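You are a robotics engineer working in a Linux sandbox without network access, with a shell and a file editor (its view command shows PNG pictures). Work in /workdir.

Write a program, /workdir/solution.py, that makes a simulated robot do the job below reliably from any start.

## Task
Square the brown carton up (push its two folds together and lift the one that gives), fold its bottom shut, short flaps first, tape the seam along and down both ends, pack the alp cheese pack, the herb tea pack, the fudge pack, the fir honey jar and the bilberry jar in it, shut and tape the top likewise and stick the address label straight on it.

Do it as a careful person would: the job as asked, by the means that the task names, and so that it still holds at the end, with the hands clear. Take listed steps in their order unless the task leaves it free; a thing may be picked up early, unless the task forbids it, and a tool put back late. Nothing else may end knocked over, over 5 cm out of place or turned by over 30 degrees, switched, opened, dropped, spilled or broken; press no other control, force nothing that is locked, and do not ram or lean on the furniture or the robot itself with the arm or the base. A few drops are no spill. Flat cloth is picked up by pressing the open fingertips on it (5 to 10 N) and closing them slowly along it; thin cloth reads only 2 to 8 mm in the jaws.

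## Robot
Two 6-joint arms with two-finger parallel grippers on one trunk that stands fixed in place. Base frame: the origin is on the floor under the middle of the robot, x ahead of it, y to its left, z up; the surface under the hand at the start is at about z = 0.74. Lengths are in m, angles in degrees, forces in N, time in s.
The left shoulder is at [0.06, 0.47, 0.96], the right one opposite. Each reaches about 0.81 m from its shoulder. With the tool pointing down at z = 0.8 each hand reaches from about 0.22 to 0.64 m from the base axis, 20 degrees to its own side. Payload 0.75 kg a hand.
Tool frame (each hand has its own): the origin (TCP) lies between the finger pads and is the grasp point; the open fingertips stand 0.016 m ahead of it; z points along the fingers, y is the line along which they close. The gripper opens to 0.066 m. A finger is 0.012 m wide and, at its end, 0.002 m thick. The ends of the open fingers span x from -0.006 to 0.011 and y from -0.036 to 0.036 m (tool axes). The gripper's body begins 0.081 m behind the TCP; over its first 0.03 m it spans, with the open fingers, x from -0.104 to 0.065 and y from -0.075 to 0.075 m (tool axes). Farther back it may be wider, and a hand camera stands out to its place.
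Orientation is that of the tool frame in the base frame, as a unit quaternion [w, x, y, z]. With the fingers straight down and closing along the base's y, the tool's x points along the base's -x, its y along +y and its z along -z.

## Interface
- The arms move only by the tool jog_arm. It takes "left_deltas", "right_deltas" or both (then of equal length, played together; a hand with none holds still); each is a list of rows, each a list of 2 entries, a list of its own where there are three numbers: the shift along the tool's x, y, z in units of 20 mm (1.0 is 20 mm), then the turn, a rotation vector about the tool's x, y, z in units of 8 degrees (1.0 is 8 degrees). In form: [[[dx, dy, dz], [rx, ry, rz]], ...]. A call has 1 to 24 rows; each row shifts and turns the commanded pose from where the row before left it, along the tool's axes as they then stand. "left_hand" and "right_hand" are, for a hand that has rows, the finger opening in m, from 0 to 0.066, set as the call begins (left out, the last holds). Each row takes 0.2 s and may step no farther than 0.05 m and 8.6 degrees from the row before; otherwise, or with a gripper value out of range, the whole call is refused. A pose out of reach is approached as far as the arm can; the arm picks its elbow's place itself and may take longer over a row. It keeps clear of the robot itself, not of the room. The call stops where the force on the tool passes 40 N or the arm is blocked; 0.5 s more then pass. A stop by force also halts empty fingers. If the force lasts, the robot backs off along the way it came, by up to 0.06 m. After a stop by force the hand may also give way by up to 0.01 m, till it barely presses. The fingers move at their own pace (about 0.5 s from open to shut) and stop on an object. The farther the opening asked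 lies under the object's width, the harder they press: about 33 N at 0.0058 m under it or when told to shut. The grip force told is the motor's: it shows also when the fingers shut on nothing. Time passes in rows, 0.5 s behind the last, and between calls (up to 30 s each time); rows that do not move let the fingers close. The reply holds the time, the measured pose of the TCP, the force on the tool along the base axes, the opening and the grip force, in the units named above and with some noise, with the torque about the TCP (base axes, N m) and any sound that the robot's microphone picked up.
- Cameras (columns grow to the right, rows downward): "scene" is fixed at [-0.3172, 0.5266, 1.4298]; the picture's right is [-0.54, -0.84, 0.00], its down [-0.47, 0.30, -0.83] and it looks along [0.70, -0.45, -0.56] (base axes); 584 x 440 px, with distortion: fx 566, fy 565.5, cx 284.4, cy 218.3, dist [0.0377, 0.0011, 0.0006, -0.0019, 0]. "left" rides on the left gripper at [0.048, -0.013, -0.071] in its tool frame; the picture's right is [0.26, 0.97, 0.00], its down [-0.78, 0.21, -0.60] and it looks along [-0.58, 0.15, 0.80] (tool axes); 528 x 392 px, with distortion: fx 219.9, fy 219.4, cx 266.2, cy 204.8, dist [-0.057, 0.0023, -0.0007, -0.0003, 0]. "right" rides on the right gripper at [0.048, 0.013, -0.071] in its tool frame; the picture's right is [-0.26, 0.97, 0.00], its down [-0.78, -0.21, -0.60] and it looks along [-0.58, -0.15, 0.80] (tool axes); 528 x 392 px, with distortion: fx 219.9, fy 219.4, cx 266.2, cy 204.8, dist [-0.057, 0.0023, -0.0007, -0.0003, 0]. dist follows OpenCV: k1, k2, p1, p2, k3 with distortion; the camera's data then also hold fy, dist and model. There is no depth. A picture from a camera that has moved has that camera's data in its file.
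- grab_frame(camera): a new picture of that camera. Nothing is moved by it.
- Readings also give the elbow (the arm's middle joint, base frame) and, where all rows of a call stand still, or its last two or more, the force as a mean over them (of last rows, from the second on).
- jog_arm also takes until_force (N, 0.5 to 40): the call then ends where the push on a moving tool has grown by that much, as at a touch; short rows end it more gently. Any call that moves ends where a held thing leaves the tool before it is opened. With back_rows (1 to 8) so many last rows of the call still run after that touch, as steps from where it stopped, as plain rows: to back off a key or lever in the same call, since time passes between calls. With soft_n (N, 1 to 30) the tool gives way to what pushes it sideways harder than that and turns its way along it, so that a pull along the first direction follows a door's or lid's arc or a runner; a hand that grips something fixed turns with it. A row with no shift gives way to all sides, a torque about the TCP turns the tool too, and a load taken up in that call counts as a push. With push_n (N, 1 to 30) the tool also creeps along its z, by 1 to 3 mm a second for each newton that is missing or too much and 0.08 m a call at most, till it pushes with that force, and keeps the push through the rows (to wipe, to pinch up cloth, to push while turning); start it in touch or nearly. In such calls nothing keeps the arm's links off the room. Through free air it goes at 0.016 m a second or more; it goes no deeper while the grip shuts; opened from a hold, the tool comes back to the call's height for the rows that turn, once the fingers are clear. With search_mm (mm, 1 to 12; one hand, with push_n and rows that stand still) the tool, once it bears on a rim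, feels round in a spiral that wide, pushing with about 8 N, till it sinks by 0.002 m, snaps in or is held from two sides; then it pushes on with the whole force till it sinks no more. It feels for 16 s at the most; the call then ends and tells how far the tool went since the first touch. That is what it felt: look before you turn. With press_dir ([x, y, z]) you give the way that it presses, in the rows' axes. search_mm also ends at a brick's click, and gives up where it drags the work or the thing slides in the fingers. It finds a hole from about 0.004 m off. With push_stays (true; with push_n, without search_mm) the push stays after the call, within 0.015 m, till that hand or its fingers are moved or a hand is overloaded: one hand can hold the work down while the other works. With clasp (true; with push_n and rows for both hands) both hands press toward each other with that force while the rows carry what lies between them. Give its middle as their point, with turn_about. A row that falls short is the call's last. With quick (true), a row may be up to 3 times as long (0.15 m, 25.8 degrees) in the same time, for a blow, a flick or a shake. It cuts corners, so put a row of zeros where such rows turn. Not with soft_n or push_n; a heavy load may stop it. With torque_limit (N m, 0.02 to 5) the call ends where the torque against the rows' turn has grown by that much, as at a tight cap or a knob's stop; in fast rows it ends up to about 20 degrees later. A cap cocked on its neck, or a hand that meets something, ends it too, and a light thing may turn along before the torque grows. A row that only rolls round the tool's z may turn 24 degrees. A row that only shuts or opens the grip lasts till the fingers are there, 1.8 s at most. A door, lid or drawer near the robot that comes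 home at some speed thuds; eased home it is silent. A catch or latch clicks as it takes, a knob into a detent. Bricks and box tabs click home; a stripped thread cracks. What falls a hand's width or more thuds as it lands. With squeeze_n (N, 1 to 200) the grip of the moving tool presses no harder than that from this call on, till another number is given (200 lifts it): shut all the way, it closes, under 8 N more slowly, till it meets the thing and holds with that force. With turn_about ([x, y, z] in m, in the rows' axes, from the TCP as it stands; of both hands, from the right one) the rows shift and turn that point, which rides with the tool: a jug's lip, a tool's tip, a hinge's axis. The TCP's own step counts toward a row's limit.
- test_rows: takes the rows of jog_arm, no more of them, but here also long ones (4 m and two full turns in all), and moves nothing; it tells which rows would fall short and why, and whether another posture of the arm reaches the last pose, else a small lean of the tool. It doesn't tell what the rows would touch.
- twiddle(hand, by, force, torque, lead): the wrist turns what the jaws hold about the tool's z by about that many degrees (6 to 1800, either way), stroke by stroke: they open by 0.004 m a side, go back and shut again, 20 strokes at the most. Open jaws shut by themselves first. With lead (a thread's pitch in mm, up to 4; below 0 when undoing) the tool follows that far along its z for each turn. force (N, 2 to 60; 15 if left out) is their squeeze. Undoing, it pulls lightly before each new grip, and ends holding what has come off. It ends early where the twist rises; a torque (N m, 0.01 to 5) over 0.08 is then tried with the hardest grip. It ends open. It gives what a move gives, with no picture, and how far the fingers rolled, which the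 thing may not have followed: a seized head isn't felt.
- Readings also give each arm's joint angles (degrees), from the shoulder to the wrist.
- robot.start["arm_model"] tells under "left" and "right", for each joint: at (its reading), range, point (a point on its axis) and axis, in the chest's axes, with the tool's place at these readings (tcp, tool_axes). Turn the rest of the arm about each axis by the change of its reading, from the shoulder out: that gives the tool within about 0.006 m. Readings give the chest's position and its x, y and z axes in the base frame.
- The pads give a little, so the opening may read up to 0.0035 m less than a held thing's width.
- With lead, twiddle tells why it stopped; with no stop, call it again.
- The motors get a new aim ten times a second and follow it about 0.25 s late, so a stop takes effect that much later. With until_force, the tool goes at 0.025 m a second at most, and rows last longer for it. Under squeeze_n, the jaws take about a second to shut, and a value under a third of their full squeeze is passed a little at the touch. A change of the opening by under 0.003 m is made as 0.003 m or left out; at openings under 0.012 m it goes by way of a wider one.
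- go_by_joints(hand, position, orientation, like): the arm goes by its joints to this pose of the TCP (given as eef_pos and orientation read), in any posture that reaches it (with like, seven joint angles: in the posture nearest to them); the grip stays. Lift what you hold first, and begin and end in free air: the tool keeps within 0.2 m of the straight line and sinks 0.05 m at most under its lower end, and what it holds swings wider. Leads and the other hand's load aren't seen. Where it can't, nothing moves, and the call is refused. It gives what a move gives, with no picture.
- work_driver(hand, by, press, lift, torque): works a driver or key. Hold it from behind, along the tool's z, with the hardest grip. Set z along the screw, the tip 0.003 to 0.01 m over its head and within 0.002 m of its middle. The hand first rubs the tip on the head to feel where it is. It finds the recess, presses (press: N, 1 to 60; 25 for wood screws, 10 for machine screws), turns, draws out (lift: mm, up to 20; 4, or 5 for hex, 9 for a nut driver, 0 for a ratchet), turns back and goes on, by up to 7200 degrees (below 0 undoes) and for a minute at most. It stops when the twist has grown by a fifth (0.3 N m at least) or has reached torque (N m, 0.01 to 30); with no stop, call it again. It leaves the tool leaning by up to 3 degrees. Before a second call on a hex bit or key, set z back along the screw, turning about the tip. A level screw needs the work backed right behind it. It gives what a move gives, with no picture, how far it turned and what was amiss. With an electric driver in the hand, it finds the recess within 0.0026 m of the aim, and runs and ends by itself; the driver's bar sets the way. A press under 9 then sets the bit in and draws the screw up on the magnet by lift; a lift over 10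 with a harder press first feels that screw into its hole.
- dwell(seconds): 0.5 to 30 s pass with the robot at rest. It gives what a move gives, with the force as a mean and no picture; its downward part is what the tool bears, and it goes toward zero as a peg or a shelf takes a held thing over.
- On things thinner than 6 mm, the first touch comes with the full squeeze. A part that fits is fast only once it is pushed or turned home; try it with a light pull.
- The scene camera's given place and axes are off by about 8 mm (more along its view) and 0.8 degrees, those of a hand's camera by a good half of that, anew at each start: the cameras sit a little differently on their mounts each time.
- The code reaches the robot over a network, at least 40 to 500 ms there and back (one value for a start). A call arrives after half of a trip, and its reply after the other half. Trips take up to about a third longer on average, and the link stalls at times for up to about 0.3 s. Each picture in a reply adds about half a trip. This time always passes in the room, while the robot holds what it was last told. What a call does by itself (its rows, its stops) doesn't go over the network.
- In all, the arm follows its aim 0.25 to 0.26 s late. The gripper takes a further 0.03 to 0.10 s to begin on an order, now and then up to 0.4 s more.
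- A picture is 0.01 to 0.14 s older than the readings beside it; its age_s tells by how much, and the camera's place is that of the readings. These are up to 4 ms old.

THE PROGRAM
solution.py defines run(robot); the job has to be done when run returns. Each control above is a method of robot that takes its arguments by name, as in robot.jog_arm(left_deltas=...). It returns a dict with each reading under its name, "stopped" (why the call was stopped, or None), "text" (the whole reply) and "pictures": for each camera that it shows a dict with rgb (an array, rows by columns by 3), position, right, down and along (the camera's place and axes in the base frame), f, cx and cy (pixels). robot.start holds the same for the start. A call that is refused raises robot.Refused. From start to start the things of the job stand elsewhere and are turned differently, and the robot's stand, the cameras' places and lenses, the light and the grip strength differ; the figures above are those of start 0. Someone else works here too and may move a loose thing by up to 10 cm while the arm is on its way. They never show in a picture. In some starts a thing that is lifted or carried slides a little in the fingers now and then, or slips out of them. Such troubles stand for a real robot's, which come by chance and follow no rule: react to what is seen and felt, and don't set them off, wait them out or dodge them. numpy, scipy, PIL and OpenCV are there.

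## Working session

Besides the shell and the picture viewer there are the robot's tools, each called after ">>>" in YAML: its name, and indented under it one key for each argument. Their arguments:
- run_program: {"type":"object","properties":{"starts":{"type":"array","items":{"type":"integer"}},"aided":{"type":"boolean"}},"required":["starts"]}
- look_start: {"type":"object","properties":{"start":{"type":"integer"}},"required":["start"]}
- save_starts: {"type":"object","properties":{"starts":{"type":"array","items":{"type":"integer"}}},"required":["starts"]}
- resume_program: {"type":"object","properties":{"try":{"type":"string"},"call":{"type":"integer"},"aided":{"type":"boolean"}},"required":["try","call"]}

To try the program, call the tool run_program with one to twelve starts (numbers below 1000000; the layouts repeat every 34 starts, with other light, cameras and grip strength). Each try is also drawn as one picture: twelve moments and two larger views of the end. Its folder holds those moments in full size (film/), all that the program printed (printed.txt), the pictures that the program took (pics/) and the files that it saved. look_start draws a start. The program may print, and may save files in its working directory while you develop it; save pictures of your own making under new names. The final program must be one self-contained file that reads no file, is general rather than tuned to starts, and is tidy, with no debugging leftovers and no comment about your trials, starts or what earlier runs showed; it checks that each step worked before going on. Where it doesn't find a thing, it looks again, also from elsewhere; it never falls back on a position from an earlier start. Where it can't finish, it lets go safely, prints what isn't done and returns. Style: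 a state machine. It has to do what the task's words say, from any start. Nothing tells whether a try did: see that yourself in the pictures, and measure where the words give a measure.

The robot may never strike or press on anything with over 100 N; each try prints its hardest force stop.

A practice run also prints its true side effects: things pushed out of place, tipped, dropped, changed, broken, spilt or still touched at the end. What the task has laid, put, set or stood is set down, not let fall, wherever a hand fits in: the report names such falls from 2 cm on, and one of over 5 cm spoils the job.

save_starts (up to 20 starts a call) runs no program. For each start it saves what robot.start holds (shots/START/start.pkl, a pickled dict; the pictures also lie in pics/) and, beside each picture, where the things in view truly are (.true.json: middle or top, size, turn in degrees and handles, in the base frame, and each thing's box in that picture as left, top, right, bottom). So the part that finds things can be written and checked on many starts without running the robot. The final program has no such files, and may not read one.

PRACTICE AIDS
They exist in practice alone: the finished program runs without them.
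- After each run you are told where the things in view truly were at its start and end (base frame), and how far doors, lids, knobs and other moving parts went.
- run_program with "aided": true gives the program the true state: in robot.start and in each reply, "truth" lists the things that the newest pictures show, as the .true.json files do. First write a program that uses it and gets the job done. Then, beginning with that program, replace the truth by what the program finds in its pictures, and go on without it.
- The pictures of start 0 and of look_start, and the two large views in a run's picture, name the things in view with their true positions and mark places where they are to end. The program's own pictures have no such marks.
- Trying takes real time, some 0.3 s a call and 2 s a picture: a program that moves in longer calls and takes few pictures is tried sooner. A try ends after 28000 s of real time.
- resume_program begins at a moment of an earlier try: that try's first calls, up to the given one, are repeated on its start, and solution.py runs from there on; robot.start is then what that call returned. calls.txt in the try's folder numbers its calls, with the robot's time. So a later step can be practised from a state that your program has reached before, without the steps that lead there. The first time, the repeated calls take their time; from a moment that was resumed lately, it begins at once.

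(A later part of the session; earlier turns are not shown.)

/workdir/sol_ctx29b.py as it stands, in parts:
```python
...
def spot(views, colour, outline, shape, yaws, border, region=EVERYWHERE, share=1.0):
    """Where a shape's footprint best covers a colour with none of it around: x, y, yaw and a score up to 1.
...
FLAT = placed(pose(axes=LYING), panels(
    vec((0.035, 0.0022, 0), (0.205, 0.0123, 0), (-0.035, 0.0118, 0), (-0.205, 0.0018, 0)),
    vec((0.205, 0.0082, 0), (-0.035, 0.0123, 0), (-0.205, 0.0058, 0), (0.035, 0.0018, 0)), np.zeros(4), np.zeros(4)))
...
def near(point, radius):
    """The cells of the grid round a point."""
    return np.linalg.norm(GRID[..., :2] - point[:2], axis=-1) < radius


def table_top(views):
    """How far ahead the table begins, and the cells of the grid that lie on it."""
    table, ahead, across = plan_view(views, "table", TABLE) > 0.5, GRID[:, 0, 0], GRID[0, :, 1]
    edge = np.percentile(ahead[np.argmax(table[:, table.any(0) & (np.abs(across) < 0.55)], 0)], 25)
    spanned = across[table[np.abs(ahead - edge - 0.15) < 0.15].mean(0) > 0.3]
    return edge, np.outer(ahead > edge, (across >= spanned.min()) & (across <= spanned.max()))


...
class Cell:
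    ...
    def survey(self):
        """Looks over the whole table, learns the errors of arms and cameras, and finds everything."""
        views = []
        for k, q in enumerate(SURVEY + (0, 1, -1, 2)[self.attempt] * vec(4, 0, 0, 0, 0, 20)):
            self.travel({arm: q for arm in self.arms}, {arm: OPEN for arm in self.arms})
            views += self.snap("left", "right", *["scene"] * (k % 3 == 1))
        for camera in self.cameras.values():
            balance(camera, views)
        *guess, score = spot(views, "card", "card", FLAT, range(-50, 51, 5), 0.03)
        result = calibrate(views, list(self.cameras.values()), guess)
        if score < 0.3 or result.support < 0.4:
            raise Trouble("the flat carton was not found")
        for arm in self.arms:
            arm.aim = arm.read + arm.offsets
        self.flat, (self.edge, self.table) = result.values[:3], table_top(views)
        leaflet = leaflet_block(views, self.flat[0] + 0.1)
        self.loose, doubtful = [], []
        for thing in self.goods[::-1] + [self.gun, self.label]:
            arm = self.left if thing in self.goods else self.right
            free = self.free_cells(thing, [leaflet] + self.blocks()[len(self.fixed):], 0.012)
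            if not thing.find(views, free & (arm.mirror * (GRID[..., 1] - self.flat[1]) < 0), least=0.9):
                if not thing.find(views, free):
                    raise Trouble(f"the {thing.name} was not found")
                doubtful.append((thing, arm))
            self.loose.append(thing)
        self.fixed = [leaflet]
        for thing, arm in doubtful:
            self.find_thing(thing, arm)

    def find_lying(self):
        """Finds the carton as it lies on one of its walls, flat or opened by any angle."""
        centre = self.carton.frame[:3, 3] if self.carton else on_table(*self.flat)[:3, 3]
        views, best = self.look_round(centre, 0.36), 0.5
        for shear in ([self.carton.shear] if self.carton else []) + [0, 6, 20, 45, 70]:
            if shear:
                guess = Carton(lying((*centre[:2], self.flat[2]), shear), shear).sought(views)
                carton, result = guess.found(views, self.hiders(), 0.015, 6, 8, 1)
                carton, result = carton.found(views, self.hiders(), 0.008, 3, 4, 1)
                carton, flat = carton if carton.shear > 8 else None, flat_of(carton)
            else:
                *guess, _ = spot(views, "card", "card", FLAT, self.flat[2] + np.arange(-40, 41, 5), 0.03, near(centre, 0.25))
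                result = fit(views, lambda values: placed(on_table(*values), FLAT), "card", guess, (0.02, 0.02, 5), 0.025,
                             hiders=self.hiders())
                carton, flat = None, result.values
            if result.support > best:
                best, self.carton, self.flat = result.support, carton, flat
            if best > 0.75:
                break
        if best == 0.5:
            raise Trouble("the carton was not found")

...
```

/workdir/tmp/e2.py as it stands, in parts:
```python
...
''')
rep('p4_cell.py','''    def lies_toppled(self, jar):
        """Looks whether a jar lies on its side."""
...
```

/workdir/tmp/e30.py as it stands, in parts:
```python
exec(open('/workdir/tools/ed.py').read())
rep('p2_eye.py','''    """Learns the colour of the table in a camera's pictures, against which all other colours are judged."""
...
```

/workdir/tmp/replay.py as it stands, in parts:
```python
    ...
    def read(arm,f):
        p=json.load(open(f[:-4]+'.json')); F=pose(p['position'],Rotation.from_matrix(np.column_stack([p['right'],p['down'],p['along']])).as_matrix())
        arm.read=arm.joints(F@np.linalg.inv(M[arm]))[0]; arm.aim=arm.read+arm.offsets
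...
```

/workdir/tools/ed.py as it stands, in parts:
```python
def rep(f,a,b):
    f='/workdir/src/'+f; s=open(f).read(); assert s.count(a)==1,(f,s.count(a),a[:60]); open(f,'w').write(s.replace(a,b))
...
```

```bash
cd /workdir; cat > tmp/e30b.py <<'E'
exec(open('/workdir/tools/ed.py').read())
rep('p4_cell.py','''range(-50, 51, 5), 0.03)
''','''range(-50, 51, 5), 0.03, table_top(views)[1])
''')
rep('p4_cell.py','''                *guess, _ = spot(views, "card", "card", FLAT, self.flat[2] + np.arange(-40, 41, 5), 0.03, near(centre, 0.25))
''','''                *guess, _ = spot(views, "card", "card", FLAT, self.flat[2] + np.arange(-40, 41, 5), 0.03,
                                 self.table & near(centre, 0.25))
''')
E
python3 tmp/e30b.py; python3 tools/final.py; python3 tools/unused.py; awk 'length>135' solution.py | wc -l; python3 -m py_compile solution.py && diff sol_ctx29b.py solution.py; cp solution.py sol_ctx30a.py; cp -r src src_ctx30a
```

```text
3034 lines
long [215, 390, 551, 598, 718, 740, 888, 936, 1062, 1071, 1086, 1095, 1116, 1117, 1161, 1190, 1234, 1243, 1284, 1306, 1354, 1365, 1371, 1421, 1432, 1435, 1446, 1474, 1503, 1514, 1535, 1539, 1553, 1603, 1619, 1622, 1646, 1700, 1704, 1728, 1730, 1739, 1751, 1753, 1798, 1817, 1854, 1862, 1910, 1918, 1933, 1935, 1968, 1972, 1981, 1996, 1998, 2000, 2013, 2029, 2054, 2086, 2092, 2097, 2135, 2149, 2155, 2158, 2161, 2173, 2187, 2189, 2249, 2350, 2354, 2366, 2384, 2388, 2415, 2439, 2478, 2480, 2488, 2505, 2513, 2526, 2529, 2563, 2565, 2567, 2577, 2638, 2642, 2701, 2714, 2758, 2888, 2915, 2979]
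0
617c617,620
<     """Learns the colour of the table in a camera's pictures, against which all other colours are judged."""
---
>     """Learns the colour of the table in a camera's pictures, against which all other colours are judged.
> 
>     Whatever the camera's cast, the table is the greenest of the large things in view.
>     """
620c623,625
<     camera.table_colour = np.median(tones[(tones[:, 0] + tones[:, 1] < -0.24) & (tones[:, 2] > 3.7)], 0)
---
>     lit = tones[tones[:, 2] > 3.7]
>     greenness = -lit[:, 0] - lit[:, 1]
>     camera.table_colour = np.median(lit[greenness > np.percentile(greenness, 92) - 0.15], 0)
1315c1320
<         *guess, score = spot(views, "card", "card", FLAT, range(-50, 51, 5), 0.03)
---
>         *guess, score = spot(views, "card", "card", FLAT, range(-50, 51, 5), 0.03, table_top(views)[1])
1347c1352,1353
<                 *guess, _ = spot(views, "card", "card", FLAT, self.flat[2] + np.arange(-40, 41, 5), 0.03, near(centre, 0.25))
---
>                 *guess, _ = spot(views, "card", "card", FLAT, self.flat[2] + np.arange(-40, 41, 5), 0.03,
>                                  self.table & near(centre, 0.25))
```

>>> run_program:
  starts: [259,291,271,272,273,274,275,276,277,278,279,280]

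```text
start 259: the program ran to its end; ended at 1329 s after 755 calls; force stops 0; side effects: none; picture: runs/123_start259/film.png
truly, at the start (base frame, m): alp cheese pack middle [0.312, 0.303, 0.761], turned -102.0 degrees; brown carton inside top [0.32, 0.028, 0.828], turned -83.0 degrees; herb tea pack middle [0.435, 0.277, 0.762], turned -81.0 degrees; fudge pack middle [0.556, 0.26, 0.756], turned -19.0 degrees; fir honey jar middle [0.429, 0.395, 0.764], turned 178.0 degrees; bilberry jar middle [0.303, 0.472, 0.764], turned 55.0 degrees; address label middle [0.437, -0.525, 0.815], turned -90.0 degrees; brown carton back wall middle [0.389, -0.135, 0.752], turned to 178.0 degrees (shut 90.0, open 0.0); brown carton left wall middle [0.365, 0.069, 0.749], turned to 2.0 degrees (shut 90.0, open 0.0); brown carton front bottom flap middle [0.271, 0.022, 0.742], turned to 0.0 degrees (shut 90.0, open 0.0); brown carton back bottom flap middle [0.29, -0.146, 0.752], turned to 0.0 degrees (shut 90.0, open 0.0); brown carton left bottom flap middle [0.271, 0.058, 0.749], turned to 0.0 degrees (shut 90.0, open 0.0); brown carton right bottom flap middle [0.298, -0.181, 0.745], turned to -0.0 degrees (shut 90.0, open 0.0); brown carton front top flap middle [0.467, 0.045, 0.742], turned to 0.0 degrees (shut 90.0, open 0.0); brown carton back top flap middle [0.487, -0.123, 0.752], turned to 0.0 degrees (shut 90.0, open 0.0); brown carton left top flap middle [0.459, 0.08, 0.749], turned to 0.0 degrees (shut 90.0, open 0.0)
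truly, at the end (base frame, m): brown carton middle [0.391, 0.087, 0.797], turned -21.0 degrees; address label middle [0.35, -0.033, 0.855], turned 67.0 degrees; red tape gun middle [0.416, -0.364, 0.769], turned 1.0 degrees; label feeder middle [0.463, -0.525, 0.777], turned -90.0 degrees; brown carton front top flap middle [0.376, 0.047, 0.853], turned to 90.2 degrees (shut 90.0, open 0.0); brown carton back wall middle [0.33, -0.075, 0.797], turned to 90.5 degrees (shut 90.0, open 0.0); brown carton left top flap middle [0.287, 0.035, 0.849], turned to 90.0 degrees (shut 90.0, open 0.0); brown carton back top flap middle [0.345, -0.035, 0.853], turned to 90.2 degrees (shut 90.0, open 0.0); brown carton left wall middle [0.247, 0.05, 0.797], turned to 89.5 degrees (shut 90.0, open 0.0); brown carton right top flap middle [0.434, -0.023, 0.849], turned to 90.0 degrees (shut 90.0, open 0.0)
truly, parts that move: brown carton back wall turns from 90 (shut) to 0 (open) degrees: 178 at the start, 45 to 178 on the way, 90.5 at the end; brown carton left wall turns from 90 (shut) to 0 (open) degrees: 2 at the start, 2 to 135 on the way, 89.5 at the end; brown carton front bottom flap turns from 90 (shut) to 0 (open) degrees: 0 at the start, 0 to 90.3 on the way, 90 at the end; brown carton back bottom flap turns from 90 (shut) to 0 (open) degrees: 0 at the start, -2.6 to 90.3 on the way, 90 at the end; brown carton left bottom flap turns from 90 (shut) to 0 (open) degrees: 0 at the start, 0 to 139.4 on the way, 89.7 at the end; brown carton right bottom flap turns from 90 (shut) to 0 (open) degrees: -0 at the start, -0 to 147.4 on the way, 89.7 at the end; brown carton front top flap turns from 90 (shut) to 0 (open) degrees: 0 at the start, -83.2 to 90.3 on the way, 90.2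 at the end; brown carton back top flap turns from 90 (shut) to 0 (open) degrees: 0 at the start, -84.3 to 90.3 on the way, 90.2 at the end
While trying to take up the tape gun: the arm stopped: stopped in row 11 (right hand): the held thing left the tool; the commanded pose is now the measured one.

start 291: the program ran to its end; ended at 1412 s after 774 calls; force stops 0; side effects: none; picture: runs/123_start291/film.png
truly, at the start (base frame, m): brown carton middle [0.454, 0.193, 0.742], turned -85.0 degrees; alp cheese pack middle [0.413, 0.384, 0.761], turned 50.0 degrees; brown carton inside top [0.405, 0.189, 0.828], turned -85.0 degrees; herb tea pack middle [0.594, 0.365, 0.762], turned -34.0 degrees; fudge pack middle [0.616, 0.505, 0.756], turned 20.0 degrees; fir honey jar middle [0.458, 0.491, 0.764], turned 47.0 degrees; bilberry jar middle [0.714, 0.472, 0.764], turned -84.0 degrees; address label middle [0.527, -0.366, 0.815], turned -110.0 degrees; brown carton back bottom flap middle [0.37, 0.015, 0.752], turned to 0.0 degrees (shut 90.0, open 0.0); brown carton back wall middle [0.468, 0.023, 0.752], turned to 178.0 degrees (shut 90.0, open 0.0); brown carton front bottom flap middle [0.355, 0.184, 0.742], turned to 0.0 degrees (shut 90.0, open 0.0); brown carton back top flap middle [0.567, 0.032, 0.752], turned to 0.0 degrees (shut 90.0, open 0.0); brown carton left bottom flap middle [0.356, 0.22, 0.749], turned to 0.0 degrees (shut 90.0, open 0.0); brown carton left wall middle [0.451, 0.228, 0.749], turned to 2.0 degrees (shut 90.0, open 0.0); red tape gun middle [0.55, -0.18, 0.769], turned -1.0 degrees; brown carton front top flap middle [0.552, 0.201, 0.742], turned to 0.0 degrees (shut 90.0, open 0.0)
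truly, at the end (base frame, m): brown carton middle [0.456, 0.111, 0.797], turned -29.0 degrees; address label middle [0.398, -0.002, 0.856], turned -119.0 degrees; label feeder middle [0.551, -0.375, 0.777], turned -110.0 degrees; brown carton left top flap middle [0.348, 0.074, 0.849], turned to 89.9 degrees (shut 90.0, open 0.0); brown carton left wall middle [0.31, 0.094, 0.797], turned to 88.2 degrees (shut 90.0, open 0.0); brown carton front top flap middle [0.435, 0.073, 0.853], turned to 90.2 degrees (shut 90.0, open 0.0); red tape gun middle [0.549, -0.185, 0.769], turned 4.0 degrees; brown carton back wall middle [0.376, -0.043, 0.797], turned to 91.8 degrees (shut 90.0, open 0.0); brown carton back top flap middle [0.397, -0.005, 0.853], turned to 90.2 degrees (shut 90.0, open 0.0)
truly, parts that move: brown carton back bottom flap turns from 90 (shut) to 0 (open) degrees: 0 at the start, -2.6 to 90.3 on the way, 90 at the end; brown carton back wall turns from 90 (shut) to 0 (open) degrees: 178 at the start, 45 to 178 on the way, 91.8 at the end; brown carton front bottom flap turns from 90 (shut) to 0 (open) degrees: 0 at the start, -1.5 to 90.3 on the way, 90 at the end; brown carton back top flap turns from 90 (shut) to 0 (open) degrees: 0 at the start, -79.7 to 90.3 on the way, 90.2 at the end; brown carton left bottom flap turns from 90 (shut) to 0 (open) degrees: 0 at the start, 0 to 139.8 on the way, 89.7 at the end; brown carton left wall turns from 90 (shut) to 0 (open) degrees: 2 at the start, 2 to 135 on the way, 88.2 at the end; brown carton front top flap turns from 90 (shut) to 0 (open) degrees: 0 at the start, -83.6 to 90.3 on the way, 90.2 at the end; brown carton left top flap turns from 90 (shut) to 0 (open) degrees: 0 at the start, -81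 to 124.2 on the way, 89.9 at the end

start 271: the program ran to its end; ended at 1310 s after 708 calls; force stops 0; side effects: none; picture: runs/123_start271/film.png
truly, at the start (base frame, m): brown carton middle [0.396, 0.096, 0.742], turned -115.0 degrees; alp cheese pack middle [0.239, 0.306, 0.761], turned 168.0 degrees; brown carton inside top [0.352, 0.117, 0.828], turned -115.0 degrees; herb tea pack middle [0.355, 0.356, 0.762], turned -75.0 degrees; fudge pack middle [0.318, 0.494, 0.756], turned 28.0 degrees; fir honey jar middle [0.508, 0.38, 0.764], turned 174.0 degrees; bilberry jar middle [0.458, 0.291, 0.764], turned 101.0 degrees; address label middle [0.316, -0.456, 0.815], turned -94.0 degrees; brown carton back bottom flap middle [0.235, -0.016, 0.752], turned to 0.0 degrees (shut 90.0, open 0.0); brown carton back wall middle [0.325, -0.058, 0.752], turned to 178.0 degrees (shut 90.0, open 0.0); brown carton front bottom flap middle [0.307, 0.138, 0.742], turned to 0.0 degrees (shut 90.0, open 0.0); brown carton left bottom flap middle [0.325, 0.168, 0.749], turned to 0.0 degrees (shut 90.0, open 0.0); brown carton back top flap middle [0.414, -0.1, 0.752], turned to 0.0 degrees (shut 90.0, open 0.0); brown carton left wall middle [0.411, 0.128, 0.749], turned to 2.0 degrees (shut 90.0, open 0.0); brown carton front top flap middle [0.486, 0.054, 0.742], turned to 0.0 degrees (shut 90.0, open 0.0); brown carton left top flap middle [0.497, 0.087, 0.749], turned to 0.0 degrees (shut 90.0, open 0.0)
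truly, at the end (base frame, m): brown carton middle [0.398, 0.052, 0.797], turned -27.0 degrees; address label middle [0.345, -0.062, 0.855], turned 63.0 degrees; label feeder middle [0.342, -0.458, 0.777], turned -94.0 degrees; red tape gun middle [0.456, -0.288, 0.769], turned 3.0 degrees; brown carton back wall middle [0.324, -0.105, 0.797], turned to 91.9 degrees (shut 90.0, open 0.0); brown carton back top flap middle [0.344, -0.067, 0.853], turned to 90.2 degrees (shut 90.0, open 0.0); brown carton right top flap middle [0.431, -0.063, 0.849], turned to 89.9 degrees (shut 90.0, open 0.0); brown carton right wall middle [0.47, -0.082, 0.797], turned to 88.1 degrees (shut 90.0, open 0.0); brown carton front top flap middle [0.379, 0.014, 0.853], turned to 90.2 degrees (shut 90.0, open 0.0); brown carton left top flap middle [0.292, 0.01, 0.849], turned to 89.9 degrees (shut 90.0, open 0.0); brown carton left wall middle [0.252, 0.028, 0.797], turned to 88.1 degrees (shut 90.0, open 0.0)
truly, parts that move: brown carton back bottom flap turns from 90 (shut) to 0 (open) degrees: 0 at the start, -2.5 to 90.3 on the way, 90 at the end; brown carton back wall turns from 90 (shut) to 0 (open) degrees: 178 at the start, 45 to 178 on the way, 91.9 at the end; brown carton front bottom flap turns from 90 (shut) to 0 (open) degrees: 0 at the start, -1.4 to 90.3 on the way, 90 at the end; brown carton left bottom flap turns from 90 (shut) to 0 (open) degrees: 0 at the start, 0 to 139.2 on the way, 89.7 at the end; brown carton back top flap turns from 90 (shut) to 0 (open) degrees: 0 at the start, -84.1 to 90.3 on the way, 90.2 at the end; brown carton left wall turns from 90 (shut) to 0 (open) degrees: 2 at the start, 2 to 135 on the way, 88.1 at the end; brown carton front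 top flap turns from 90 (shut) to 0 (open) degrees: 0 at the start, -82.6 to 90.3 on the way, 90.2 at the end; brown carton left top flap turns from 90 (shut) to 0 (open) degrees: 0 at the start, -86.5 to 127 on the way, 89.9 at the end

start 272: the program ran to its end; ended at 1405 s after 704 calls; force stops 0; side effects: none; picture: runs/123_start272/film.png
truly, at the start (base frame, m): brown carton middle [0.387, -0.003, 0.742], turned -63.0 degrees; alp cheese pack middle [0.303, 0.24, 0.761], turned -24.0 degrees; brown carton inside top [0.342, -0.026, 0.828], turned -63.0 degrees; herb tea pack middle [0.356, 0.435, 0.762], turned -78.0 degrees; fudge pack middle [0.427, 0.233, 0.756], turned 44.0 degrees; fir honey jar middle [0.523, 0.209, 0.764], turned 104.0 degrees; bilberry jar middle [0.3, 0.335, 0.764], turned -164.0 degrees; address label middle [0.483, -0.588, 0.815], turned -68.0 degrees; brown carton front bottom flap middle [0.299, -0.049, 0.742], turned to 0.0 degrees (shut 90.0, open 0.0); brown carton left bottom flap middle [0.286, -0.016, 0.749], turned to 0.0 degrees (shut 90.0, open 0.0); brown carton back bottom flap middle [0.376, -0.2, 0.752], turned to 0.0 degrees (shut 90.0, open 0.0); brown carton left wall middle [0.37, 0.028, 0.749], turned to 2.0 degrees (shut 90.0, open 0.0); brown carton back wall middle [0.464, -0.154, 0.752], turned to 178.0 degrees (shut 90.0, open 0.0); brown carton front top flap middle [0.474, 0.042, 0.742], turned to 0.0 degrees (shut 90.0, open 0.0); brown carton left top flap middle [0.455, 0.071, 0.749], turned to 0.0 degrees (shut 90.0, open 0.0); brown carton back top flap middle [0.552, -0.109, 0.752], turned to 0.0 degrees (shut 90.0, open 0.0)
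truly, at the end (base frame, m): brown carton middle [0.404, 0.052, 0.797], turned -25.0 degrees; address label middle [0.35, -0.06, 0.855], turned 64.0 degrees; red tape gun middle [0.505, -0.366, 0.769], turned -3.0 degrees; label feeder middle [0.508, -0.58, 0.777], turned -67.0 degrees; brown carton back wall middle [0.328, -0.104, 0.797], turned to 89.5 degrees (shut 90.0, open 0.0); brown carton back top flap middle [0.346, -0.065, 0.853], turned to 90.2 degrees (shut 90.0, open 0.0); brown carton right top flap middle [0.437, -0.059, 0.849], turned to 90.0 degrees (shut 90.0, open 0.0); brown carton right wall middle [0.476, -0.078, 0.797], turned to 90.5 degrees (shut 90.0, open 0.0); brown carton front top flap middle [0.385, 0.013, 0.853], turned to 90.2 degrees (shut 90.0, open 0.0); brown carton left top flap middle [0.294, 0.008, 0.849], turned to 90.0 degrees (shut 90.0, open 0.0); brown carton back bottom flap middle [0.346, -0.065, 0.742], turned to 90.0 degrees (shut 90.0, open 0.0)
truly, parts that move: brown carton front bottom flap turns from 90 (shut) to 0 (open) degrees: 0 at the start, -1.5 to 90.3 on the way, 90 at the end; brown carton left bottom flap turns from 90 (shut) to 0 (open) degrees: 0 at the start, 0 to 139.9 on the way, 89.7 at the end; brown carton back bottom flap turns from 90 (shut) to 0 (open) degrees: 0 at the start, -2.6 to 90.3 on the way, 90 at the end; brown carton left wall turns from 90 (shut) to 0 (open) degrees: 2 at the start, 2 to 135 on the way, 90.5 at the end; brown carton back wall turns from 90 (shut) to 0 (open) degrees: 178 at the start, 45 to 178 on the way, 89.5 at the end; brown carton front top flap turns from 90 (shut) to 0 (open) degrees: 0 at the start, -83.8 to 90.3 on the way, 90.2 at the end; brown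 carton left top flap turns from 90 (shut) to 0 (open) degrees: 0 at the start, -83 to 127.1 on the way, 90 at the end; brown carton back top flap turns from 90 (shut) to 0 (open) degrees: 0 at the start, -84.4 to 90.3 on the way, 90.2 at the end

start 273: the program ran to its end; ended at 1345 s after 711 calls; force stops 0; side effects: none; picture: runs/123_start273/film.png
truly, at the start (base frame, m): brown carton middle [0.418, 0.085, 0.742], turned -90.0 degrees; alp cheese pack middle [0.353, 0.302, 0.761], turned 19.0 degrees; brown carton inside top [0.368, 0.085, 0.828], turned -90.0 degrees; herb tea pack middle [0.52, 0.42, 0.762], turned -135.0 degrees; fudge pack middle [0.486, 0.273, 0.756], turned 155.0 degrees; fir honey jar middle [0.382, 0.494, 0.764], turned -117.0 degrees; bilberry jar middle [0.268, 0.436, 0.764], turned 41.0 degrees; address label middle [0.393, -0.45, 0.815], turned -90.0 degrees; brown carton front bottom flap middle [0.319, 0.085, 0.742], turned to 0.0 degrees (shut 90.0, open 0.0); brown carton back bottom flap middle [0.319, -0.085, 0.752], turned to 0.0 degrees (shut 90.0, open 0.0); brown carton left bottom flap middle [0.323, 0.12, 0.749], turned to 0.0 degrees (shut 90.0, open 0.0); brown carton right bottom flap middle [0.323, -0.12, 0.745], turned to -0.0 degrees (shut 90.0, open 0.0); brown carton back wall middle [0.418, -0.085, 0.752], turned to 178.0 degrees (shut 90.0, open 0.0); brown carton left wall middle [0.418, 0.12, 0.749], turned to 2.0 degrees (shut 90.0, open 0.0); brown carton right wall middle [0.418, -0.12, 0.745], turned to 2.0 degrees (shut 90.0, open 0.0); brown carton front top flap middle [0.517, 0.085, 0.742], turned to 0.0 degrees (shut 90.0, open 0.0)
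truly, at the end (base frame, m): brown carton middle [0.395, 0.048, 0.797], turned -28.0 degrees; address label middle [0.335, -0.065, 0.855], turned 62.0 degrees; label feeder middle [0.419, -0.45, 0.777], turned -90.0 degrees; red tape gun middle [0.441, -0.293, 0.769], turned 5.0 degrees; brown carton back top flap middle [0.337, -0.069, 0.853], turned to 90.2 degrees (shut 90.0, open 0.0); brown carton back wall middle [0.317, -0.107, 0.797], turned to 90.6 degrees (shut 90.0, open 0.0); brown carton right top flap middle [0.426, -0.066, 0.849], turned to 89.9 degrees (shut 90.0, open 0.0); brown carton right wall middle [0.464, -0.086, 0.797], turned to 89.4 degrees (shut 90.0, open 0.0); brown carton front top flap middle [0.375, 0.009, 0.853], turned to 90.2 degrees (shut 90.0, open 0.0); brown carton left top flap middle [0.286, 0.007, 0.849], turned to 89.9 degrees (shut 90.0, open 0.0)
truly, parts that move: brown carton front bottom flap turns from 90 (shut) to 0 (open) degrees: 0 at the start, 0 to 90.3 on the way, 90 at the end; brown carton back bottom flap turns from 90 (shut) to 0 (open) degrees: 0 at the start, -2.6 to 90.3 on the way, 90 at the end; brown carton left bottom flap turns from 90 (shut) to 0 (open) degrees: 0 at the start, 0 to 148 on the way, 89.7 at the end; brown carton right bottom flap turns from 90 (shut) to 0 (open) degrees: -0 at the start, -0 to 147.7 on the way, 89.7 at the end; brown carton back wall turns from 90 (shut) to 0 (open) degrees: 178 at the start, 45 to 178 on the way, 90.6 at the end; brown carton left wall turns from 90 (shut) to 0 (open) degrees: 2 at the start, 2 to 135 on the way, 89.4 at the end; brown carton right wall turns from 90 (shut) to 0 (open) degrees: 2 at the start, 2 to 135 on the way, 89.4 at the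 end; brown carton front top flap turns from 90 (shut) to 0 (open) degrees: 0 at the start, -81.4 to 90.3 on the way, 90.2 at the end

start 274: the program ran to its end; ended at 1254 s after 721 calls; force stops 0; side effects: none; picture: runs/123_start274/film.png
truly, at the start (base frame, m): brown carton middle [0.389, 0.124, 0.742], turned -79.0 degrees; alp cheese pack middle [0.398, 0.362, 0.761], turned 173.0 degrees; brown carton inside top [0.341, 0.114, 0.828], turned -79.0 degrees; herb tea pack middle [0.555, 0.295, 0.762], turned -92.0 degrees; fudge pack middle [0.553, 0.457, 0.756], turned 79.0 degrees; fir honey jar middle [0.378, 0.507, 0.764], turned -87.0 degrees; bilberry jar middle [0.674, 0.411, 0.764], turned -126.0 degrees; address label middle [0.377, -0.448, 0.815], turned -59.0 degrees; brown carton back bottom flap middle [0.325, -0.062, 0.752], turned to 0.0 degrees (shut 90.0, open 0.0); brown carton back wall middle [0.422, -0.043, 0.752], turned to 178.0 degrees (shut 90.0, open 0.0); brown carton front bottom flap middle [0.292, 0.105, 0.742], turned to 0.0 degrees (shut 90.0, open 0.0); brown carton left bottom flap middle [0.29, 0.14, 0.749], turned to 0.0 degrees (shut 90.0, open 0.0); brown carton left wall middle [0.383, 0.158, 0.749], turned to 2.0 degrees (shut 90.0, open 0.0); brown carton back top flap middle [0.519, -0.024, 0.752], turned to 0.0 degrees (shut 90.0, open 0.0); brown carton front top flap middle [0.486, 0.143, 0.742], turned to 0.0 degrees (shut 90.0, open 0.0); brown carton left top flap middle [0.476, 0.176, 0.749], turned to 0.0 degrees (shut 90.0, open 0.0)
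truly, at the end (base frame, m): brown carton middle [0.39, 0.06, 0.797], turned -24.0 degrees; address label middle [0.337, -0.056, 0.855], turned 64.0 degrees; label feeder middle [0.399, -0.434, 0.777], turned -59.0 degrees; red tape gun middle [0.472, -0.234, 0.769], turned 12.0 degrees; brown carton back wall middle [0.323, -0.1, 0.797], turned to 91.8 degrees (shut 90.0, open 0.0); brown carton back top flap middle [0.341, -0.061, 0.853], turned to 90.3 degrees (shut 90.0, open 0.0); brown carton right top flap middle [0.428, -0.053, 0.849], turned to 90.0 degrees (shut 90.0, open 0.0); brown carton front top flap middle [0.372, 0.021, 0.853], turned to 90.2 degrees (shut 90.0, open 0.0); brown carton left top flap middle [0.285, 0.014, 0.849], turned to 90.0 degrees (shut 90.0, open 0.0); brown carton right wall middle [0.468, -0.07, 0.797], turned to 88.2 degrees (shut 90.0, open 0.0); brown carton left wall middle [0.246, 0.03, 0.797], turned to 88.2 degrees (shut 90.0, open 0.0)
truly, parts that move: brown carton back bottom flap turns from 90 (shut) to 0 (open) degrees: 0 at the start, -2.6 to 90.3 on the way, 90 at the end; brown carton back wall turns from 90 (shut) to 0 (open) degrees: 178 at the start, 45 to 178 on the way, 91.8 at the end; brown carton front bottom flap turns from 90 (shut) to 0 (open) degrees: 0 at the start, 0 to 90.3 on the way, 90 at the end; brown carton left bottom flap turns from 90 (shut) to 0 (open) degrees: 0 at the start, 0 to 148.6 on the way, 89.7 at the end; brown carton left wall turns from 90 (shut) to 0 (open) degrees: 2 at the start, 2 to 135 on the way, 88.2 at the end; brown carton back top flap turns from 90 (shut) to 0 (open) degrees: 0 at the start, -80.1 to 90.3 on the way, 90.3 at the end; brown carton front top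 flap turns from 90 (shut) to 0 (open) degrees: 0 at the start, -86.2 to 90.3 on the way, 90.2 at the end; brown carton left top flap turns from 90 (shut) to 0 (open) degrees: 0 at the start, -87.4 to 127 on the way, 90 at the end

start 275: the program ran to its end; ended at 1440 s after 775 calls; force stops 0; side effects: none; picture: runs/123_start275/film.png
truly, at the start (base frame, m): alp cheese pack middle [0.333, 0.167, 0.761], turned 174.0 degrees; brown carton inside top [0.418, -0.015, 0.828], turned -90.0 degrees; herb tea pack middle [0.388, 0.36, 0.762], turned 97.0 degrees; fudge pack middle [0.648, 0.151, 0.756], turned 177.0 degrees; fir honey jar middle [0.596, 0.253, 0.764], turned 78.0 degrees; bilberry jar middle [0.526, 0.28, 0.764], turned 0.0 degrees; address label middle [0.443, -0.55, 0.815], turned -90.0 degrees; brown carton front bottom flap middle [0.369, -0.015, 0.742], turned to 0.0 degrees (shut 90.0, open 0.0); brown carton back bottom flap middle [0.369, -0.185, 0.752], turned to 0.0 degrees (shut 90.0, open 0.0); brown carton left bottom flap middle [0.373, 0.02, 0.749], turned to 0.0 degrees (shut 90.0, open 0.0); brown carton right bottom flap middle [0.373, -0.22, 0.745], turned to -0.0 degrees (shut 90.0, open 0.0); brown carton back wall middle [0.468, -0.185, 0.752], turned to 178.0 degrees (shut 90.0, open 0.0); brown carton left wall middle [0.468, 0.02, 0.749], turned to 2.0 degrees (shut 90.0, open 0.0); brown carton right wall middle [0.468, -0.22, 0.745], turned to 2.0 degrees (shut 90.0, open 0.0); brown carton left top flap middle [0.563, 0.02, 0.749], turned to 0.0 degrees (shut 90.0, open 0.0); brown carton front top flap middle [0.567, -0.015, 0.742], turned to 0.0 degrees (shut 90.0, open 0.0)
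truly, at the end (base frame, m): brown carton middle [0.4, 0.056, 0.797], turned -26.0 degrees; address label middle [0.349, -0.057, 0.855], turned 63.0 degrees; red tape gun middle [0.494, -0.395, 0.769], turned -7.0 degrees; label feeder middle [0.469, -0.551, 0.777], turned -89.0 degrees; brown carton back wall middle [0.327, -0.101, 0.797], turned to 91.1 degrees (shut 90.0, open 0.0); brown carton back top flap middle [0.346, -0.062, 0.853], turned to 90.2 degrees (shut 90.0, open 0.0); brown carton right top flap middle [0.434, -0.057, 0.849], turned to 89.9 degrees (shut 90.0, open 0.0); brown carton front top flap middle [0.381, 0.018, 0.853], turned to 90.2 degrees (shut 90.0, open 0.0); brown carton left top flap middle [0.293, 0.012, 0.849], turned to 89.9 degrees (shut 90.0, open 0.0); brown carton right wall middle [0.474, -0.075, 0.797], turned to 88.9 degrees (shut 90.0, open 0.0); brown carton left wall middle [0.254, 0.03, 0.797], turned to 88.9 degrees (shut 90.0, open 0.0)
truly, parts that move: brown carton front bottom flap turns from 90 (shut) to 0 (open) degrees: 0 at the start, 0 to 90.4 on the way, 90 at the end; brown carton back bottom flap turns from 90 (shut) to 0 (open) degrees: 0 at the start, -2.6 to 90.4 on the way, 90 at the end; brown carton left bottom flap turns from 90 (shut) to 0 (open) degrees: 0 at the start, 0 to 148.3 on the way, 89.7 at the end; brown carton right bottom flap turns from 90 (shut) to 0 (open) degrees: -0 at the start, -0 to 147.2 on the way, 89.7 at the end; brown carton back wall turns from 90 (shut) to 0 (open) degrees: 178 at the start, 45 to 178 on the way, 91.1 at the end; brown carton left wall turns from 90 (shut) to 0 (open) degrees: 2 at the start, 2 to 135 on the way, 88.9 at the end; brown carton right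 wall turns from 90 (shut) to 0 (open) degrees: 2 at the start, 2 to 135 on the way, 88.9 at the end; brown carton left top flap turns from 90 (shut) to 0 (open) degrees: 0 at the start, -83.5 to 127 on the way, 89.9 at the end
While trying to pack the goods: the arm stopped: stopped in row 4 (left hand): the held thing left the tool; the commanded pose is now the measured one.

start 276: the program ran to its end; ended at 1445 s after 718 calls; force stops 0; side effects: none; picture: runs/123_start276/film.png
truly, at the start (base frame, m): brown carton middle [0.271, 0.074, 0.742], turned -78.0 degrees; alp cheese pack middle [0.249, 0.255, 0.761], turned 179.0 degrees; brown carton inside top [0.222, 0.064, 0.828], turned -78.0 degrees; herb tea pack middle [0.317, 0.451, 0.762], turned -71.0 degrees; fudge pack middle [0.364, 0.299, 0.756], turned -11.0 degrees; fir honey jar middle [0.474, 0.462, 0.764], turned -168.0 degrees; bilberry jar middle [0.515, 0.333, 0.764], turned -174.0 degrees; address label middle [0.265, -0.484, 0.815], turned -121.0 degrees; brown carton back top flap middle [0.402, -0.072, 0.752], turned to 0.0 degrees (shut 90.0, open 0.0); brown carton front top flap middle [0.368, 0.094, 0.742], turned to 0.0 degrees (shut 90.0, open 0.0); brown carton back wall middle [0.305, -0.092, 0.752], turned to 178.0 degrees (shut 90.0, open 0.0); brown carton left top flap middle [0.357, 0.128, 0.749], turned to 0.0 degrees (shut 90.0, open 0.0); brown carton left wall middle [0.264, 0.109, 0.749], turned to 2.0 degrees (shut 90.0, open 0.0); brown carton back bottom flap middle [0.209, -0.112, 0.752], turned to 0.0 degrees (shut 90.0, open 0.0); brown carton front bottom flap middle [0.174, 0.054, 0.742], turned to 0.0 degrees (shut 90.0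, open 0.0); brown carton left bottom flap middle [0.171, 0.089, 0.749], turned to 0.0 degrees (shut 90.0, open 0.0)
truly, at the end (base frame, m): brown carton middle [0.398, 0.061, 0.797], turned -25.0 degrees; address label middle [0.345, -0.053, 0.855], turned 64.0 degrees; label feeder middle [0.287, -0.498, 0.777], turned -121.0 degrees; red tape gun middle [0.483, -0.322, 0.769], turned 4.0 degrees; brown carton back wall middle [0.324, -0.096, 0.797], turned to 89.5 degrees (shut 90.0, open 0.0); brown carton back top flap middle [0.342, -0.057, 0.853], turned to 90.2 degrees (shut 90.0, open 0.0); brown carton right top flap middle [0.432, -0.05, 0.849], turned to 89.9 degrees (shut 90.0, open 0.0); brown carton front top flap middle [0.38, 0.022, 0.853], turned to 90.2 degrees (shut 90.0, open 0.0); brown carton left top flap middle [0.289, 0.015, 0.849], turned to 89.9 degrees (shut 90.0, open 0.0); brown carton right wall middle [0.471, -0.069, 0.797], turned to 90.5 degrees (shut 90.0, open 0.0); brown carton left wall middle [0.25, 0.034, 0.797], turned to 90.5 degrees (shut 90.0, open 0.0)
truly, parts that move: brown carton back top flap turns from 90 (shut) to 0 (open) degrees: 0 at the start, -82.2 to 90.3 on the way, 90.2 at the end; brown carton front top flap turns from 90 (shut) to 0 (open) degrees: 0 at the start, -81.7 to 90.3 on the way, 90.2 at the end; brown carton back wall turns from 90 (shut) to 0 (open) degrees: 178 at the start, 45 to 178 on the way, 89.5 at the end; brown carton left top flap turns from 90 (shut) to 0 (open) degrees: 0 at the start, -85.5 to 125.7 on the way, 89.9 at the end; brown carton left wall turns from 90 (shut) to 0 (open) degrees: 2 at the start, 2 to 135 on the way, 90.5 at the end; brown carton back bottom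 flap turns from 90 (shut) to 0 (open) degrees: 0 at the start, -2.5 to 90.3 on the way, 90 at the end; brown carton front bottom flap turns from 90 (shut) to 0 (open) degrees: 0 at the start, -1.3 to 90.3 on the way, 90 at the end; brown carton left bottom flap turns from 90 (shut) to 0 (open) degrees: 0 at the start, 0 to 139.7 on the way, 89.7 at the end

start 277: the program ran to its end; ended at 1669 s after 721 calls; force stops 0; side effects: none; picture: runs/123_start277/film.png
truly, at the start (base frame, m): brown carton middle [0.368, 0.135, 0.742], turned -90.0 degrees; alp cheese pack middle [0.296, 0.422, 0.761], turned -92.0 degrees; brown carton inside top [0.318, 0.135, 0.828], turned -90.0 degrees; herb tea pack middle [0.541, 0.388, 0.762], turned -117.0 degrees; fudge pack middle [0.36, 0.332, 0.756], turned -168.0 degrees; fir honey jar middle [0.348, 0.546, 0.764], turned -177.0 degrees; bilberry jar middle [0.218, 0.499, 0.764], turned -15.0 degrees; address label middle [0.343, -0.4, 0.815], turned -90.0 degrees; brown carton back bottom flap middle [0.269, -0.035, 0.752], turned to 0.0 degrees (shut 90.0, open 0.0); brown carton back wall middle [0.368, -0.035, 0.752], turned to 178.0 degrees (shut 90.0, open 0.0); brown carton front bottom flap middle [0.269, 0.135, 0.742], turned to 0.0 degrees (shut 90.0, open 0.0); brown carton right bottom flap middle [0.273, -0.07, 0.745], turned to -0.0 degrees (shut 90.0, open 0.0); brown carton left bottom flap middle [0.273, 0.17, 0.749], turned to 0.0 degrees (shut 90.0, open 0.0); brown carton left wall middle [0.368, 0.17, 0.749], turned to 2.0 degrees (shut 90.0, open 0.0); brown carton back top flap middle [0.467, -0.035, 0.752], turned to 0.0 degrees (shut 90.0, open 0.0); brown carton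 front top flap middle [0.467, 0.135, 0.742], turned to 0.0 degrees (shut 90.0, open 0.0)
truly, at the end (base frame, m): brown carton middle [0.401, 0.066, 0.797], turned -23.0 degrees; address label middle [0.354, -0.051, 0.855], turned 65.0 degrees; label feeder middle [0.369, -0.4, 0.777], turned -90.0 degrees; red tape gun middle [0.396, -0.242, 0.769], turned 7.0 degrees; brown carton back wall middle [0.332, -0.094, 0.797], turned to 90.0 degrees (shut 90.0, open 0.0); brown carton back top flap middle [0.349, -0.054, 0.853], turned to 90.3 degrees (shut 90.0, open 0.0); brown carton right top flap middle [0.439, -0.045, 0.849], turned to 90.0 degrees (shut 90.0, open 0.0); brown carton front top flap middle [0.384, 0.026, 0.853], turned to 90.2 degrees (shut 90.0, open 0.0); brown carton left top flap middle [0.294, 0.017, 0.849], turned to 90.0 degrees (shut 90.0, open 0.0); brown carton right wall middle [0.479, -0.062, 0.797], turned to 90.0 degrees (shut 90.0, open 0.0); brown carton left wall middle [0.255, 0.034, 0.797], turned to 90.0 degrees (shut 90.0, open 0.0)
truly, parts that move: brown carton back bottom flap turns from 90 (shut) to 0 (open) degrees: 0 at the start, -2.5 to 90.4 on the way, 90 at the end; brown carton back wall turns from 90 (shut) to 0 (open) degrees: 178 at the start, 45 to 178 on the way, 90 at the end; brown carton front bottom flap turns from 90 (shut) to 0 (open) degrees: 0 at the start, 0 to 90.4 on the way, 90 at the end; brown carton right bottom flap turns from 90 (shut) to 0 (open) degrees: -0 at the start, -0 to 147.6 on the way, 89.7 at the end; brown carton left bottom flap turns from 90 (shut) to 0 (open) degrees: 0 at the start, 0 to 148.5 on the way, 89.7 at the end; brown carton left wall turns from 90 (shut) to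 0 (open) degrees: 2 at the start, 2 to 135 on the way, 90 at the end; brown carton back top flap turns from 90 (shut) to 0 (open) degrees: 0 at the start, -88 to 90.3 on the way, 90.3 at the end; brown carton front top flap turns from 90 (shut) to 0 (open) degrees: 0 at the start, -88.5 to 90.3 on the way, 90.2 at the end

start 278: the program ran to its end; ended at 1589 s after 697 calls; force stops 0; side effects: fudge pack was let fall 2 cm into its place; picture: runs/123_start278/film.png
truly, at the start (base frame, m): brown carton middle [0.405, 0.048, 0.742], turned -78.0 degrees; alp cheese pack middle [0.362, 0.257, 0.761], turned 44.0 degrees; brown carton inside top [0.356, 0.038, 0.828], turned -78.0 degrees; herb tea pack middle [0.461, 0.297, 0.762], turned 86.0 degrees; fudge pack middle [0.639, 0.366, 0.756], turned 135.0 degrees; fir honey jar middle [0.365, 0.404, 0.764], turned 97.0 degrees; bilberry jar middle [0.533, 0.424, 0.764], turned -3.0 degrees; address label middle [0.413, -0.53, 0.815], turned -83.0 degrees; brown carton back bottom flap middle [0.343, -0.139, 0.752], turned to 0.0 degrees (shut 90.0, open 0.0); brown carton front bottom flap middle [0.308, 0.028, 0.742], turned to 0.0 degrees (shut 90.0, open 0.0); brown carton left bottom flap middle [0.305, 0.063, 0.749], turned to 0.0 degrees (shut 90.0, open 0.0); brown carton right bottom flap middle [0.354, -0.172, 0.745], turned to -0.0 degrees (shut 90.0, open 0.0); brown carton left wall middle [0.398, 0.082, 0.749], turned to 2.0 degrees (shut 90.0, open 0.0); brown carton back wall middle [0.44, -0.119, 0.752], turned to 178.0 degrees (shut 90.0, open 0.0); brown carton right wall middle [0.447, -0.153, 0.745], turned to 2.0 degrees (shut 90.0, open 0.0); brown carton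 left top flap middle [0.491, 0.101, 0.749], turned to 0.0 degrees (shut 90.0, open 0.0)
truly, at the end (base frame, m): brown carton middle [0.407, 0.052, 0.797], turned -27.0 degrees; address label middle [0.349, -0.061, 0.856], turned 63.0 degrees; label feeder middle [0.439, -0.527, 0.777], turned -83.0 degrees; red tape gun middle [0.478, -0.344, 0.769], turned -5.0 degrees; brown carton back wall middle [0.331, -0.104, 0.797], turned to 90.6 degrees (shut 90.0, open 0.0); brown carton back top flap middle [0.35, -0.066, 0.853], turned to 90.2 degrees (shut 90.0, open 0.0); brown carton right top flap middle [0.439, -0.062, 0.849], turned to 89.9 degrees (shut 90.0, open 0.0); brown carton right wall middle [0.478, -0.081, 0.797], turned to 89.4 degrees (shut 90.0, open 0.0); brown carton front top flap middle [0.388, 0.013, 0.853], turned to 90.2 degrees (shut 90.0, open 0.0); brown carton left top flap middle [0.299, 0.009, 0.849], turned to 89.9 degrees (shut 90.0, open 0.0); brown carton back bottom flap middle [0.35, -0.066, 0.742], turned to 90.0 degrees (shut 90.0, open 0.0); brown carton left wall middle [0.26, 0.028, 0.797], turned to 89.4 degrees (shut 90.0, open 0.0)
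truly, parts that move: brown carton back bottom flap turns from 90 (shut) to 0 (open) degrees: 0 at the start, -2.5 to 90.3 on the way, 90 at the end; brown carton front bottom flap turns from 90 (shut) to 0 (open) degrees: 0 at the start, -1.5 to 90.3 on the way, 90 at the end; brown carton left bottom flap turns from 90 (shut) to 0 (open) degrees: 0 at the start, 0 to 146.3 on the way, 89.7 at the end; brown carton right bottom flap turns from 90 (shut) to 0 (open) degrees: -0 at the start, -0 to 147.3 on the way, 89.7 at the end; brown carton left wall turns from 90 (shut) to 0 (open) degrees: 2 at the start, 2 to 91.7 on the way, 89.4 at the end; brown carton back wall turns from 90 (shut) to 0 (open) degrees: 178 at the start, 45 to 178 on the way, 90.6 at the end; brown carton right wall turns from 90 (shut) to 0 (open) degrees: 2 at the start, 2 to 135 on the way, 89.4 at the end; brown carton left top flap turns from 90 (shut) to 0 (open) degrees: 0 at the start, -86.8 to 127 on the way, 89.9 at the end

start 279: the program ran to its end; ended at 1288 s after 739 calls; force stops 0; side effects: none; picture: runs/123_start279/film.png
truly, at the start (base frame, m): brown carton middle [0.444, 0.122, 0.742], turned -85.0 degrees; alp cheese pack middle [0.327, 0.489, 0.761], turned 155.0 degrees; brown carton inside top [0.394, 0.117, 0.828], turned -85.0 degrees; herb tea pack middle [0.355, 0.345, 0.762], turned 125.0 degrees; fudge pack middle [0.512, 0.517, 0.756], turned -175.0 degrees; fir honey jar middle [0.496, 0.349, 0.764], turned 45.0 degrees; bilberry jar middle [0.249, 0.34, 0.764], turned 5.0 degrees; address label middle [0.255, -0.421, 0.815], turned -99.0 degrees; brown carton back bottom flap middle [0.361, -0.057, 0.752], turned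 to 0.0 degrees (shut 90.0, open 0.0); brown carton front bottom flap middle [0.345, 0.112, 0.742], turned to 0.0 degrees (shut 90.0, open 0.0); brown carton left bottom flap middle [0.346, 0.148, 0.749], turned to 0.0 degrees (shut 90.0, open 0.0); brown carton back wall middle [0.46, -0.048, 0.752], turned to 178.0 degrees (shut 90.0, open 0.0); brown carton left wall middle [0.44, 0.157, 0.749], turned to 2.0 degrees (shut 90.0, open 0.0); brown carton back top flap middle [0.558, -0.038, 0.752], turned to 0.0 degrees (shut 90.0, open 0.0); brown carton front top flap middle [0.542, 0.131, 0.742], turned to 0.0 degrees (shut 90.0, open 0.0); brown carton left top flap middle [0.535, 0.166, 0.749], turned to 0.0 degrees (shut 90.0, open 0.0)
truly, at the end (base frame, m): brown carton middle [0.402, 0.052, 0.797], turned -27.0 degrees; address label middle [0.344, -0.06, 0.855], turned 62.0 degrees; label feeder middle [0.281, -0.425, 0.777], turned -99.0 degrees; red tape gun middle [0.443, -0.258, 0.769], turned 2.0 degrees; brown carton back wall middle [0.325, -0.103, 0.797], turned to 90.9 degrees (shut 90.0, open 0.0); brown carton back top flap middle [0.345, -0.065, 0.853], turned to 90.2 degrees (shut 90.0, open 0.0); brown carton front top flap middle [0.382, 0.014, 0.853], turned to 90.2 degrees (shut 90.0, open 0.0); brown carton left top flap middle [0.294, 0.011, 0.849], turned to 89.9 degrees (shut 90.0, open 0.0); brown carton right wall middle [0.472, -0.081, 0.797], turned to 89.1 degrees (shut 90.0, open 0.0); brown carton left wall middle [0.255, 0.03, 0.797], turned to 89.1 degrees (shut 90.0, open 0.0)
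truly, parts that move: brown carton back bottom flap turns from 90 (shut) to 0 (open) degrees: 0 at the start, -2.5 to 90.3 on the way, 90 at the end; brown carton front bottom flap turns from 90 (shut) to 0 (open) degrees: 0 at the start, -1.5 to 90.3 on the way, 90 at the end; brown carton left bottom flap turns from 90 (shut) to 0 (open) degrees: 0 at the start, 0 to 139.6 on the way, 89.7 at the end; brown carton back wall turns from 90 (shut) to 0 (open) degrees: 178 at the start, 45 to 178 on the way, 90.9 at the end; brown carton left wall turns from 90 (shut) to 0 (open) degrees: 2 at the start, 2 to 135 on the way, 89.1 at the end; brown carton back top flap turns from 90 (shut) to 0 (open) degrees: 0 at the start, -86.8 to 90.3 on the way, 90.2 at the end; brown carton front top flap turns from 90 (shut) to 0 (open) degrees: 0 at the start, -80.5 to 90.3 on the way, 90.2 at the end; brown carton left top flap turns from 90 (shut) to 0 (open) degrees: 0 at the start, -84.8 to 127 on the way, 89.9 at the end
While trying to square the carton up: a finger missed its fold.
While trying to take up the goods: the arm stopped: stopped in row 7 (left hand): the held thing left the tool; the commanded pose is now the measured one.

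start 280: the program ran to its end; ended at 1424 s after 743 calls; force stops 0; side effects: none; picture: runs/123_start280/film.png
truly, at the start (base frame, m): brown carton middle [0.307, -0.055, 0.742], turned -59.0 degrees; alp cheese pack middle [0.343, 0.34, 0.761], turned 3.0 degrees; brown carton inside top [0.265, -0.081, 0.828], turned -59.0 degrees; herb tea pack middle [0.582, 0.154, 0.762], turned -50.0 degrees; fudge pack middle [0.334, 0.189, 0.756], turned 69.0 degrees; fir honey jar middle [0.227, 0.194, 0.764], turned -135.0 degrees; bilberry jar middle [0.426, 0.223, 0.764], turned -172.0 degrees; address label middle [0.289, -0.568, 0.815], turned -72.0 degrees; brown carton back wall middle [0.395, -0.201, 0.752], turned to 178.0 degrees (shut 90.0, open 0.0); brown carton left top flap middle [0.371, 0.024, 0.749], turned to 0.0 degrees (shut 90.0, open 0.0); brown carton back bottom flap middle [0.31, -0.252, 0.752], turned to 0.0 degrees (shut 90.0, open 0.0); brown carton back top flap middle [0.479, -0.15, 0.752], turned to 0.0 degrees (shut 90.0, open 0.0); brown carton front top flap middle [0.392, -0.004, 0.742], turned to 0.0 degrees (shut 90.0, open 0.0); brown carton left wall middle [0.289, -0.025, 0.749], turned to 2.0 degrees (shut 90.0, open 0.0); brown carton front bottom flap middle [0.222, -0.106, 0.742], turned to 0.0 degrees (shut 90.0, open 0.0); red tape gun middle [0.469, -0.379, 0.769], turned 10.0 degrees
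truly, at the end (base frame, m): brown carton middle [0.409, 0.058, 0.797], turned -26.0 degrees; address label middle [0.359, -0.056, 0.855], turned -115.0 degrees; label feeder middle [0.313, -0.56, 0.777], turned -72.0 degrees; red tape gun middle [0.481, -0.376, 0.769], turned -6.0 degrees; brown carton back wall middle [0.337, -0.1, 0.797], turned to 91.8 degrees (shut 90.0, open 0.0); brown carton back top flap middle [0.356, -0.062, 0.853], turned to 90.2 degrees (shut 90.0, open 0.0); brown carton right top flap middle [0.443, -0.057, 0.849], turned to 89.9 degrees (shut 90.0, open 0.0); brown carton front top flap middle [0.39, 0.019, 0.853], turned to 90.2 degrees (shut 90.0, open 0.0); brown carton left top flap middle [0.303, 0.015, 0.849], turned to 89.9 degrees (shut 90.0, open 0.0); brown carton right wall middle [0.482, -0.075, 0.797], turned to 88.2 degrees (shut 90.0, open 0.0); brown carton left wall middle [0.264, 0.032, 0.797], turned to 88.2 degrees (shut 90.0, open 0.0); brown carton back bottom flap middle [0.356, -0.062, 0.742], turned to 90.0 degrees (shut 90.0, open 0.0)
truly, parts that move: brown carton back wall turns from 90 (shut) to 0 (open) degrees: 178 at the start, 45 to 178 on the way, 91.8 at the end; brown carton left top flap turns from 90 (shut) to 0 (open) degrees: 0 at the start, -86.3 to 127 on the way, 89.9 at the end; brown carton back bottom flap turns from 90 (shut) to 0 (open) degrees: 0 at the start, -2.5 to 90.3 on the way, 90 at the end; brown carton back top flap turns from 90 (shut) to 0 (open) degrees: 0 at the start, -86 to 90.3 on the way, 90.2 at the end; brown carton front top flap turns from 90 (shut) to 0 (open) degrees: 0 at the start, -79.5 to 90.3 on the way, 90.2 at the end; brown carton left wall turns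 from 90 (shut) to 0 (open) degrees: 2 at the start, 2 to 135 on the way, 88.2 at the end; brown carton front bottom flap turns from 90 (shut) to 0 (open) degrees: 0 at the start, -1.5 to 90.4 on the way, 90 at the end; brown carton left bottom flap turns from 90 (shut) to 0 (open) degrees: 0 at the start, 0 to 139.6 on the way, 89.7 at the end
```

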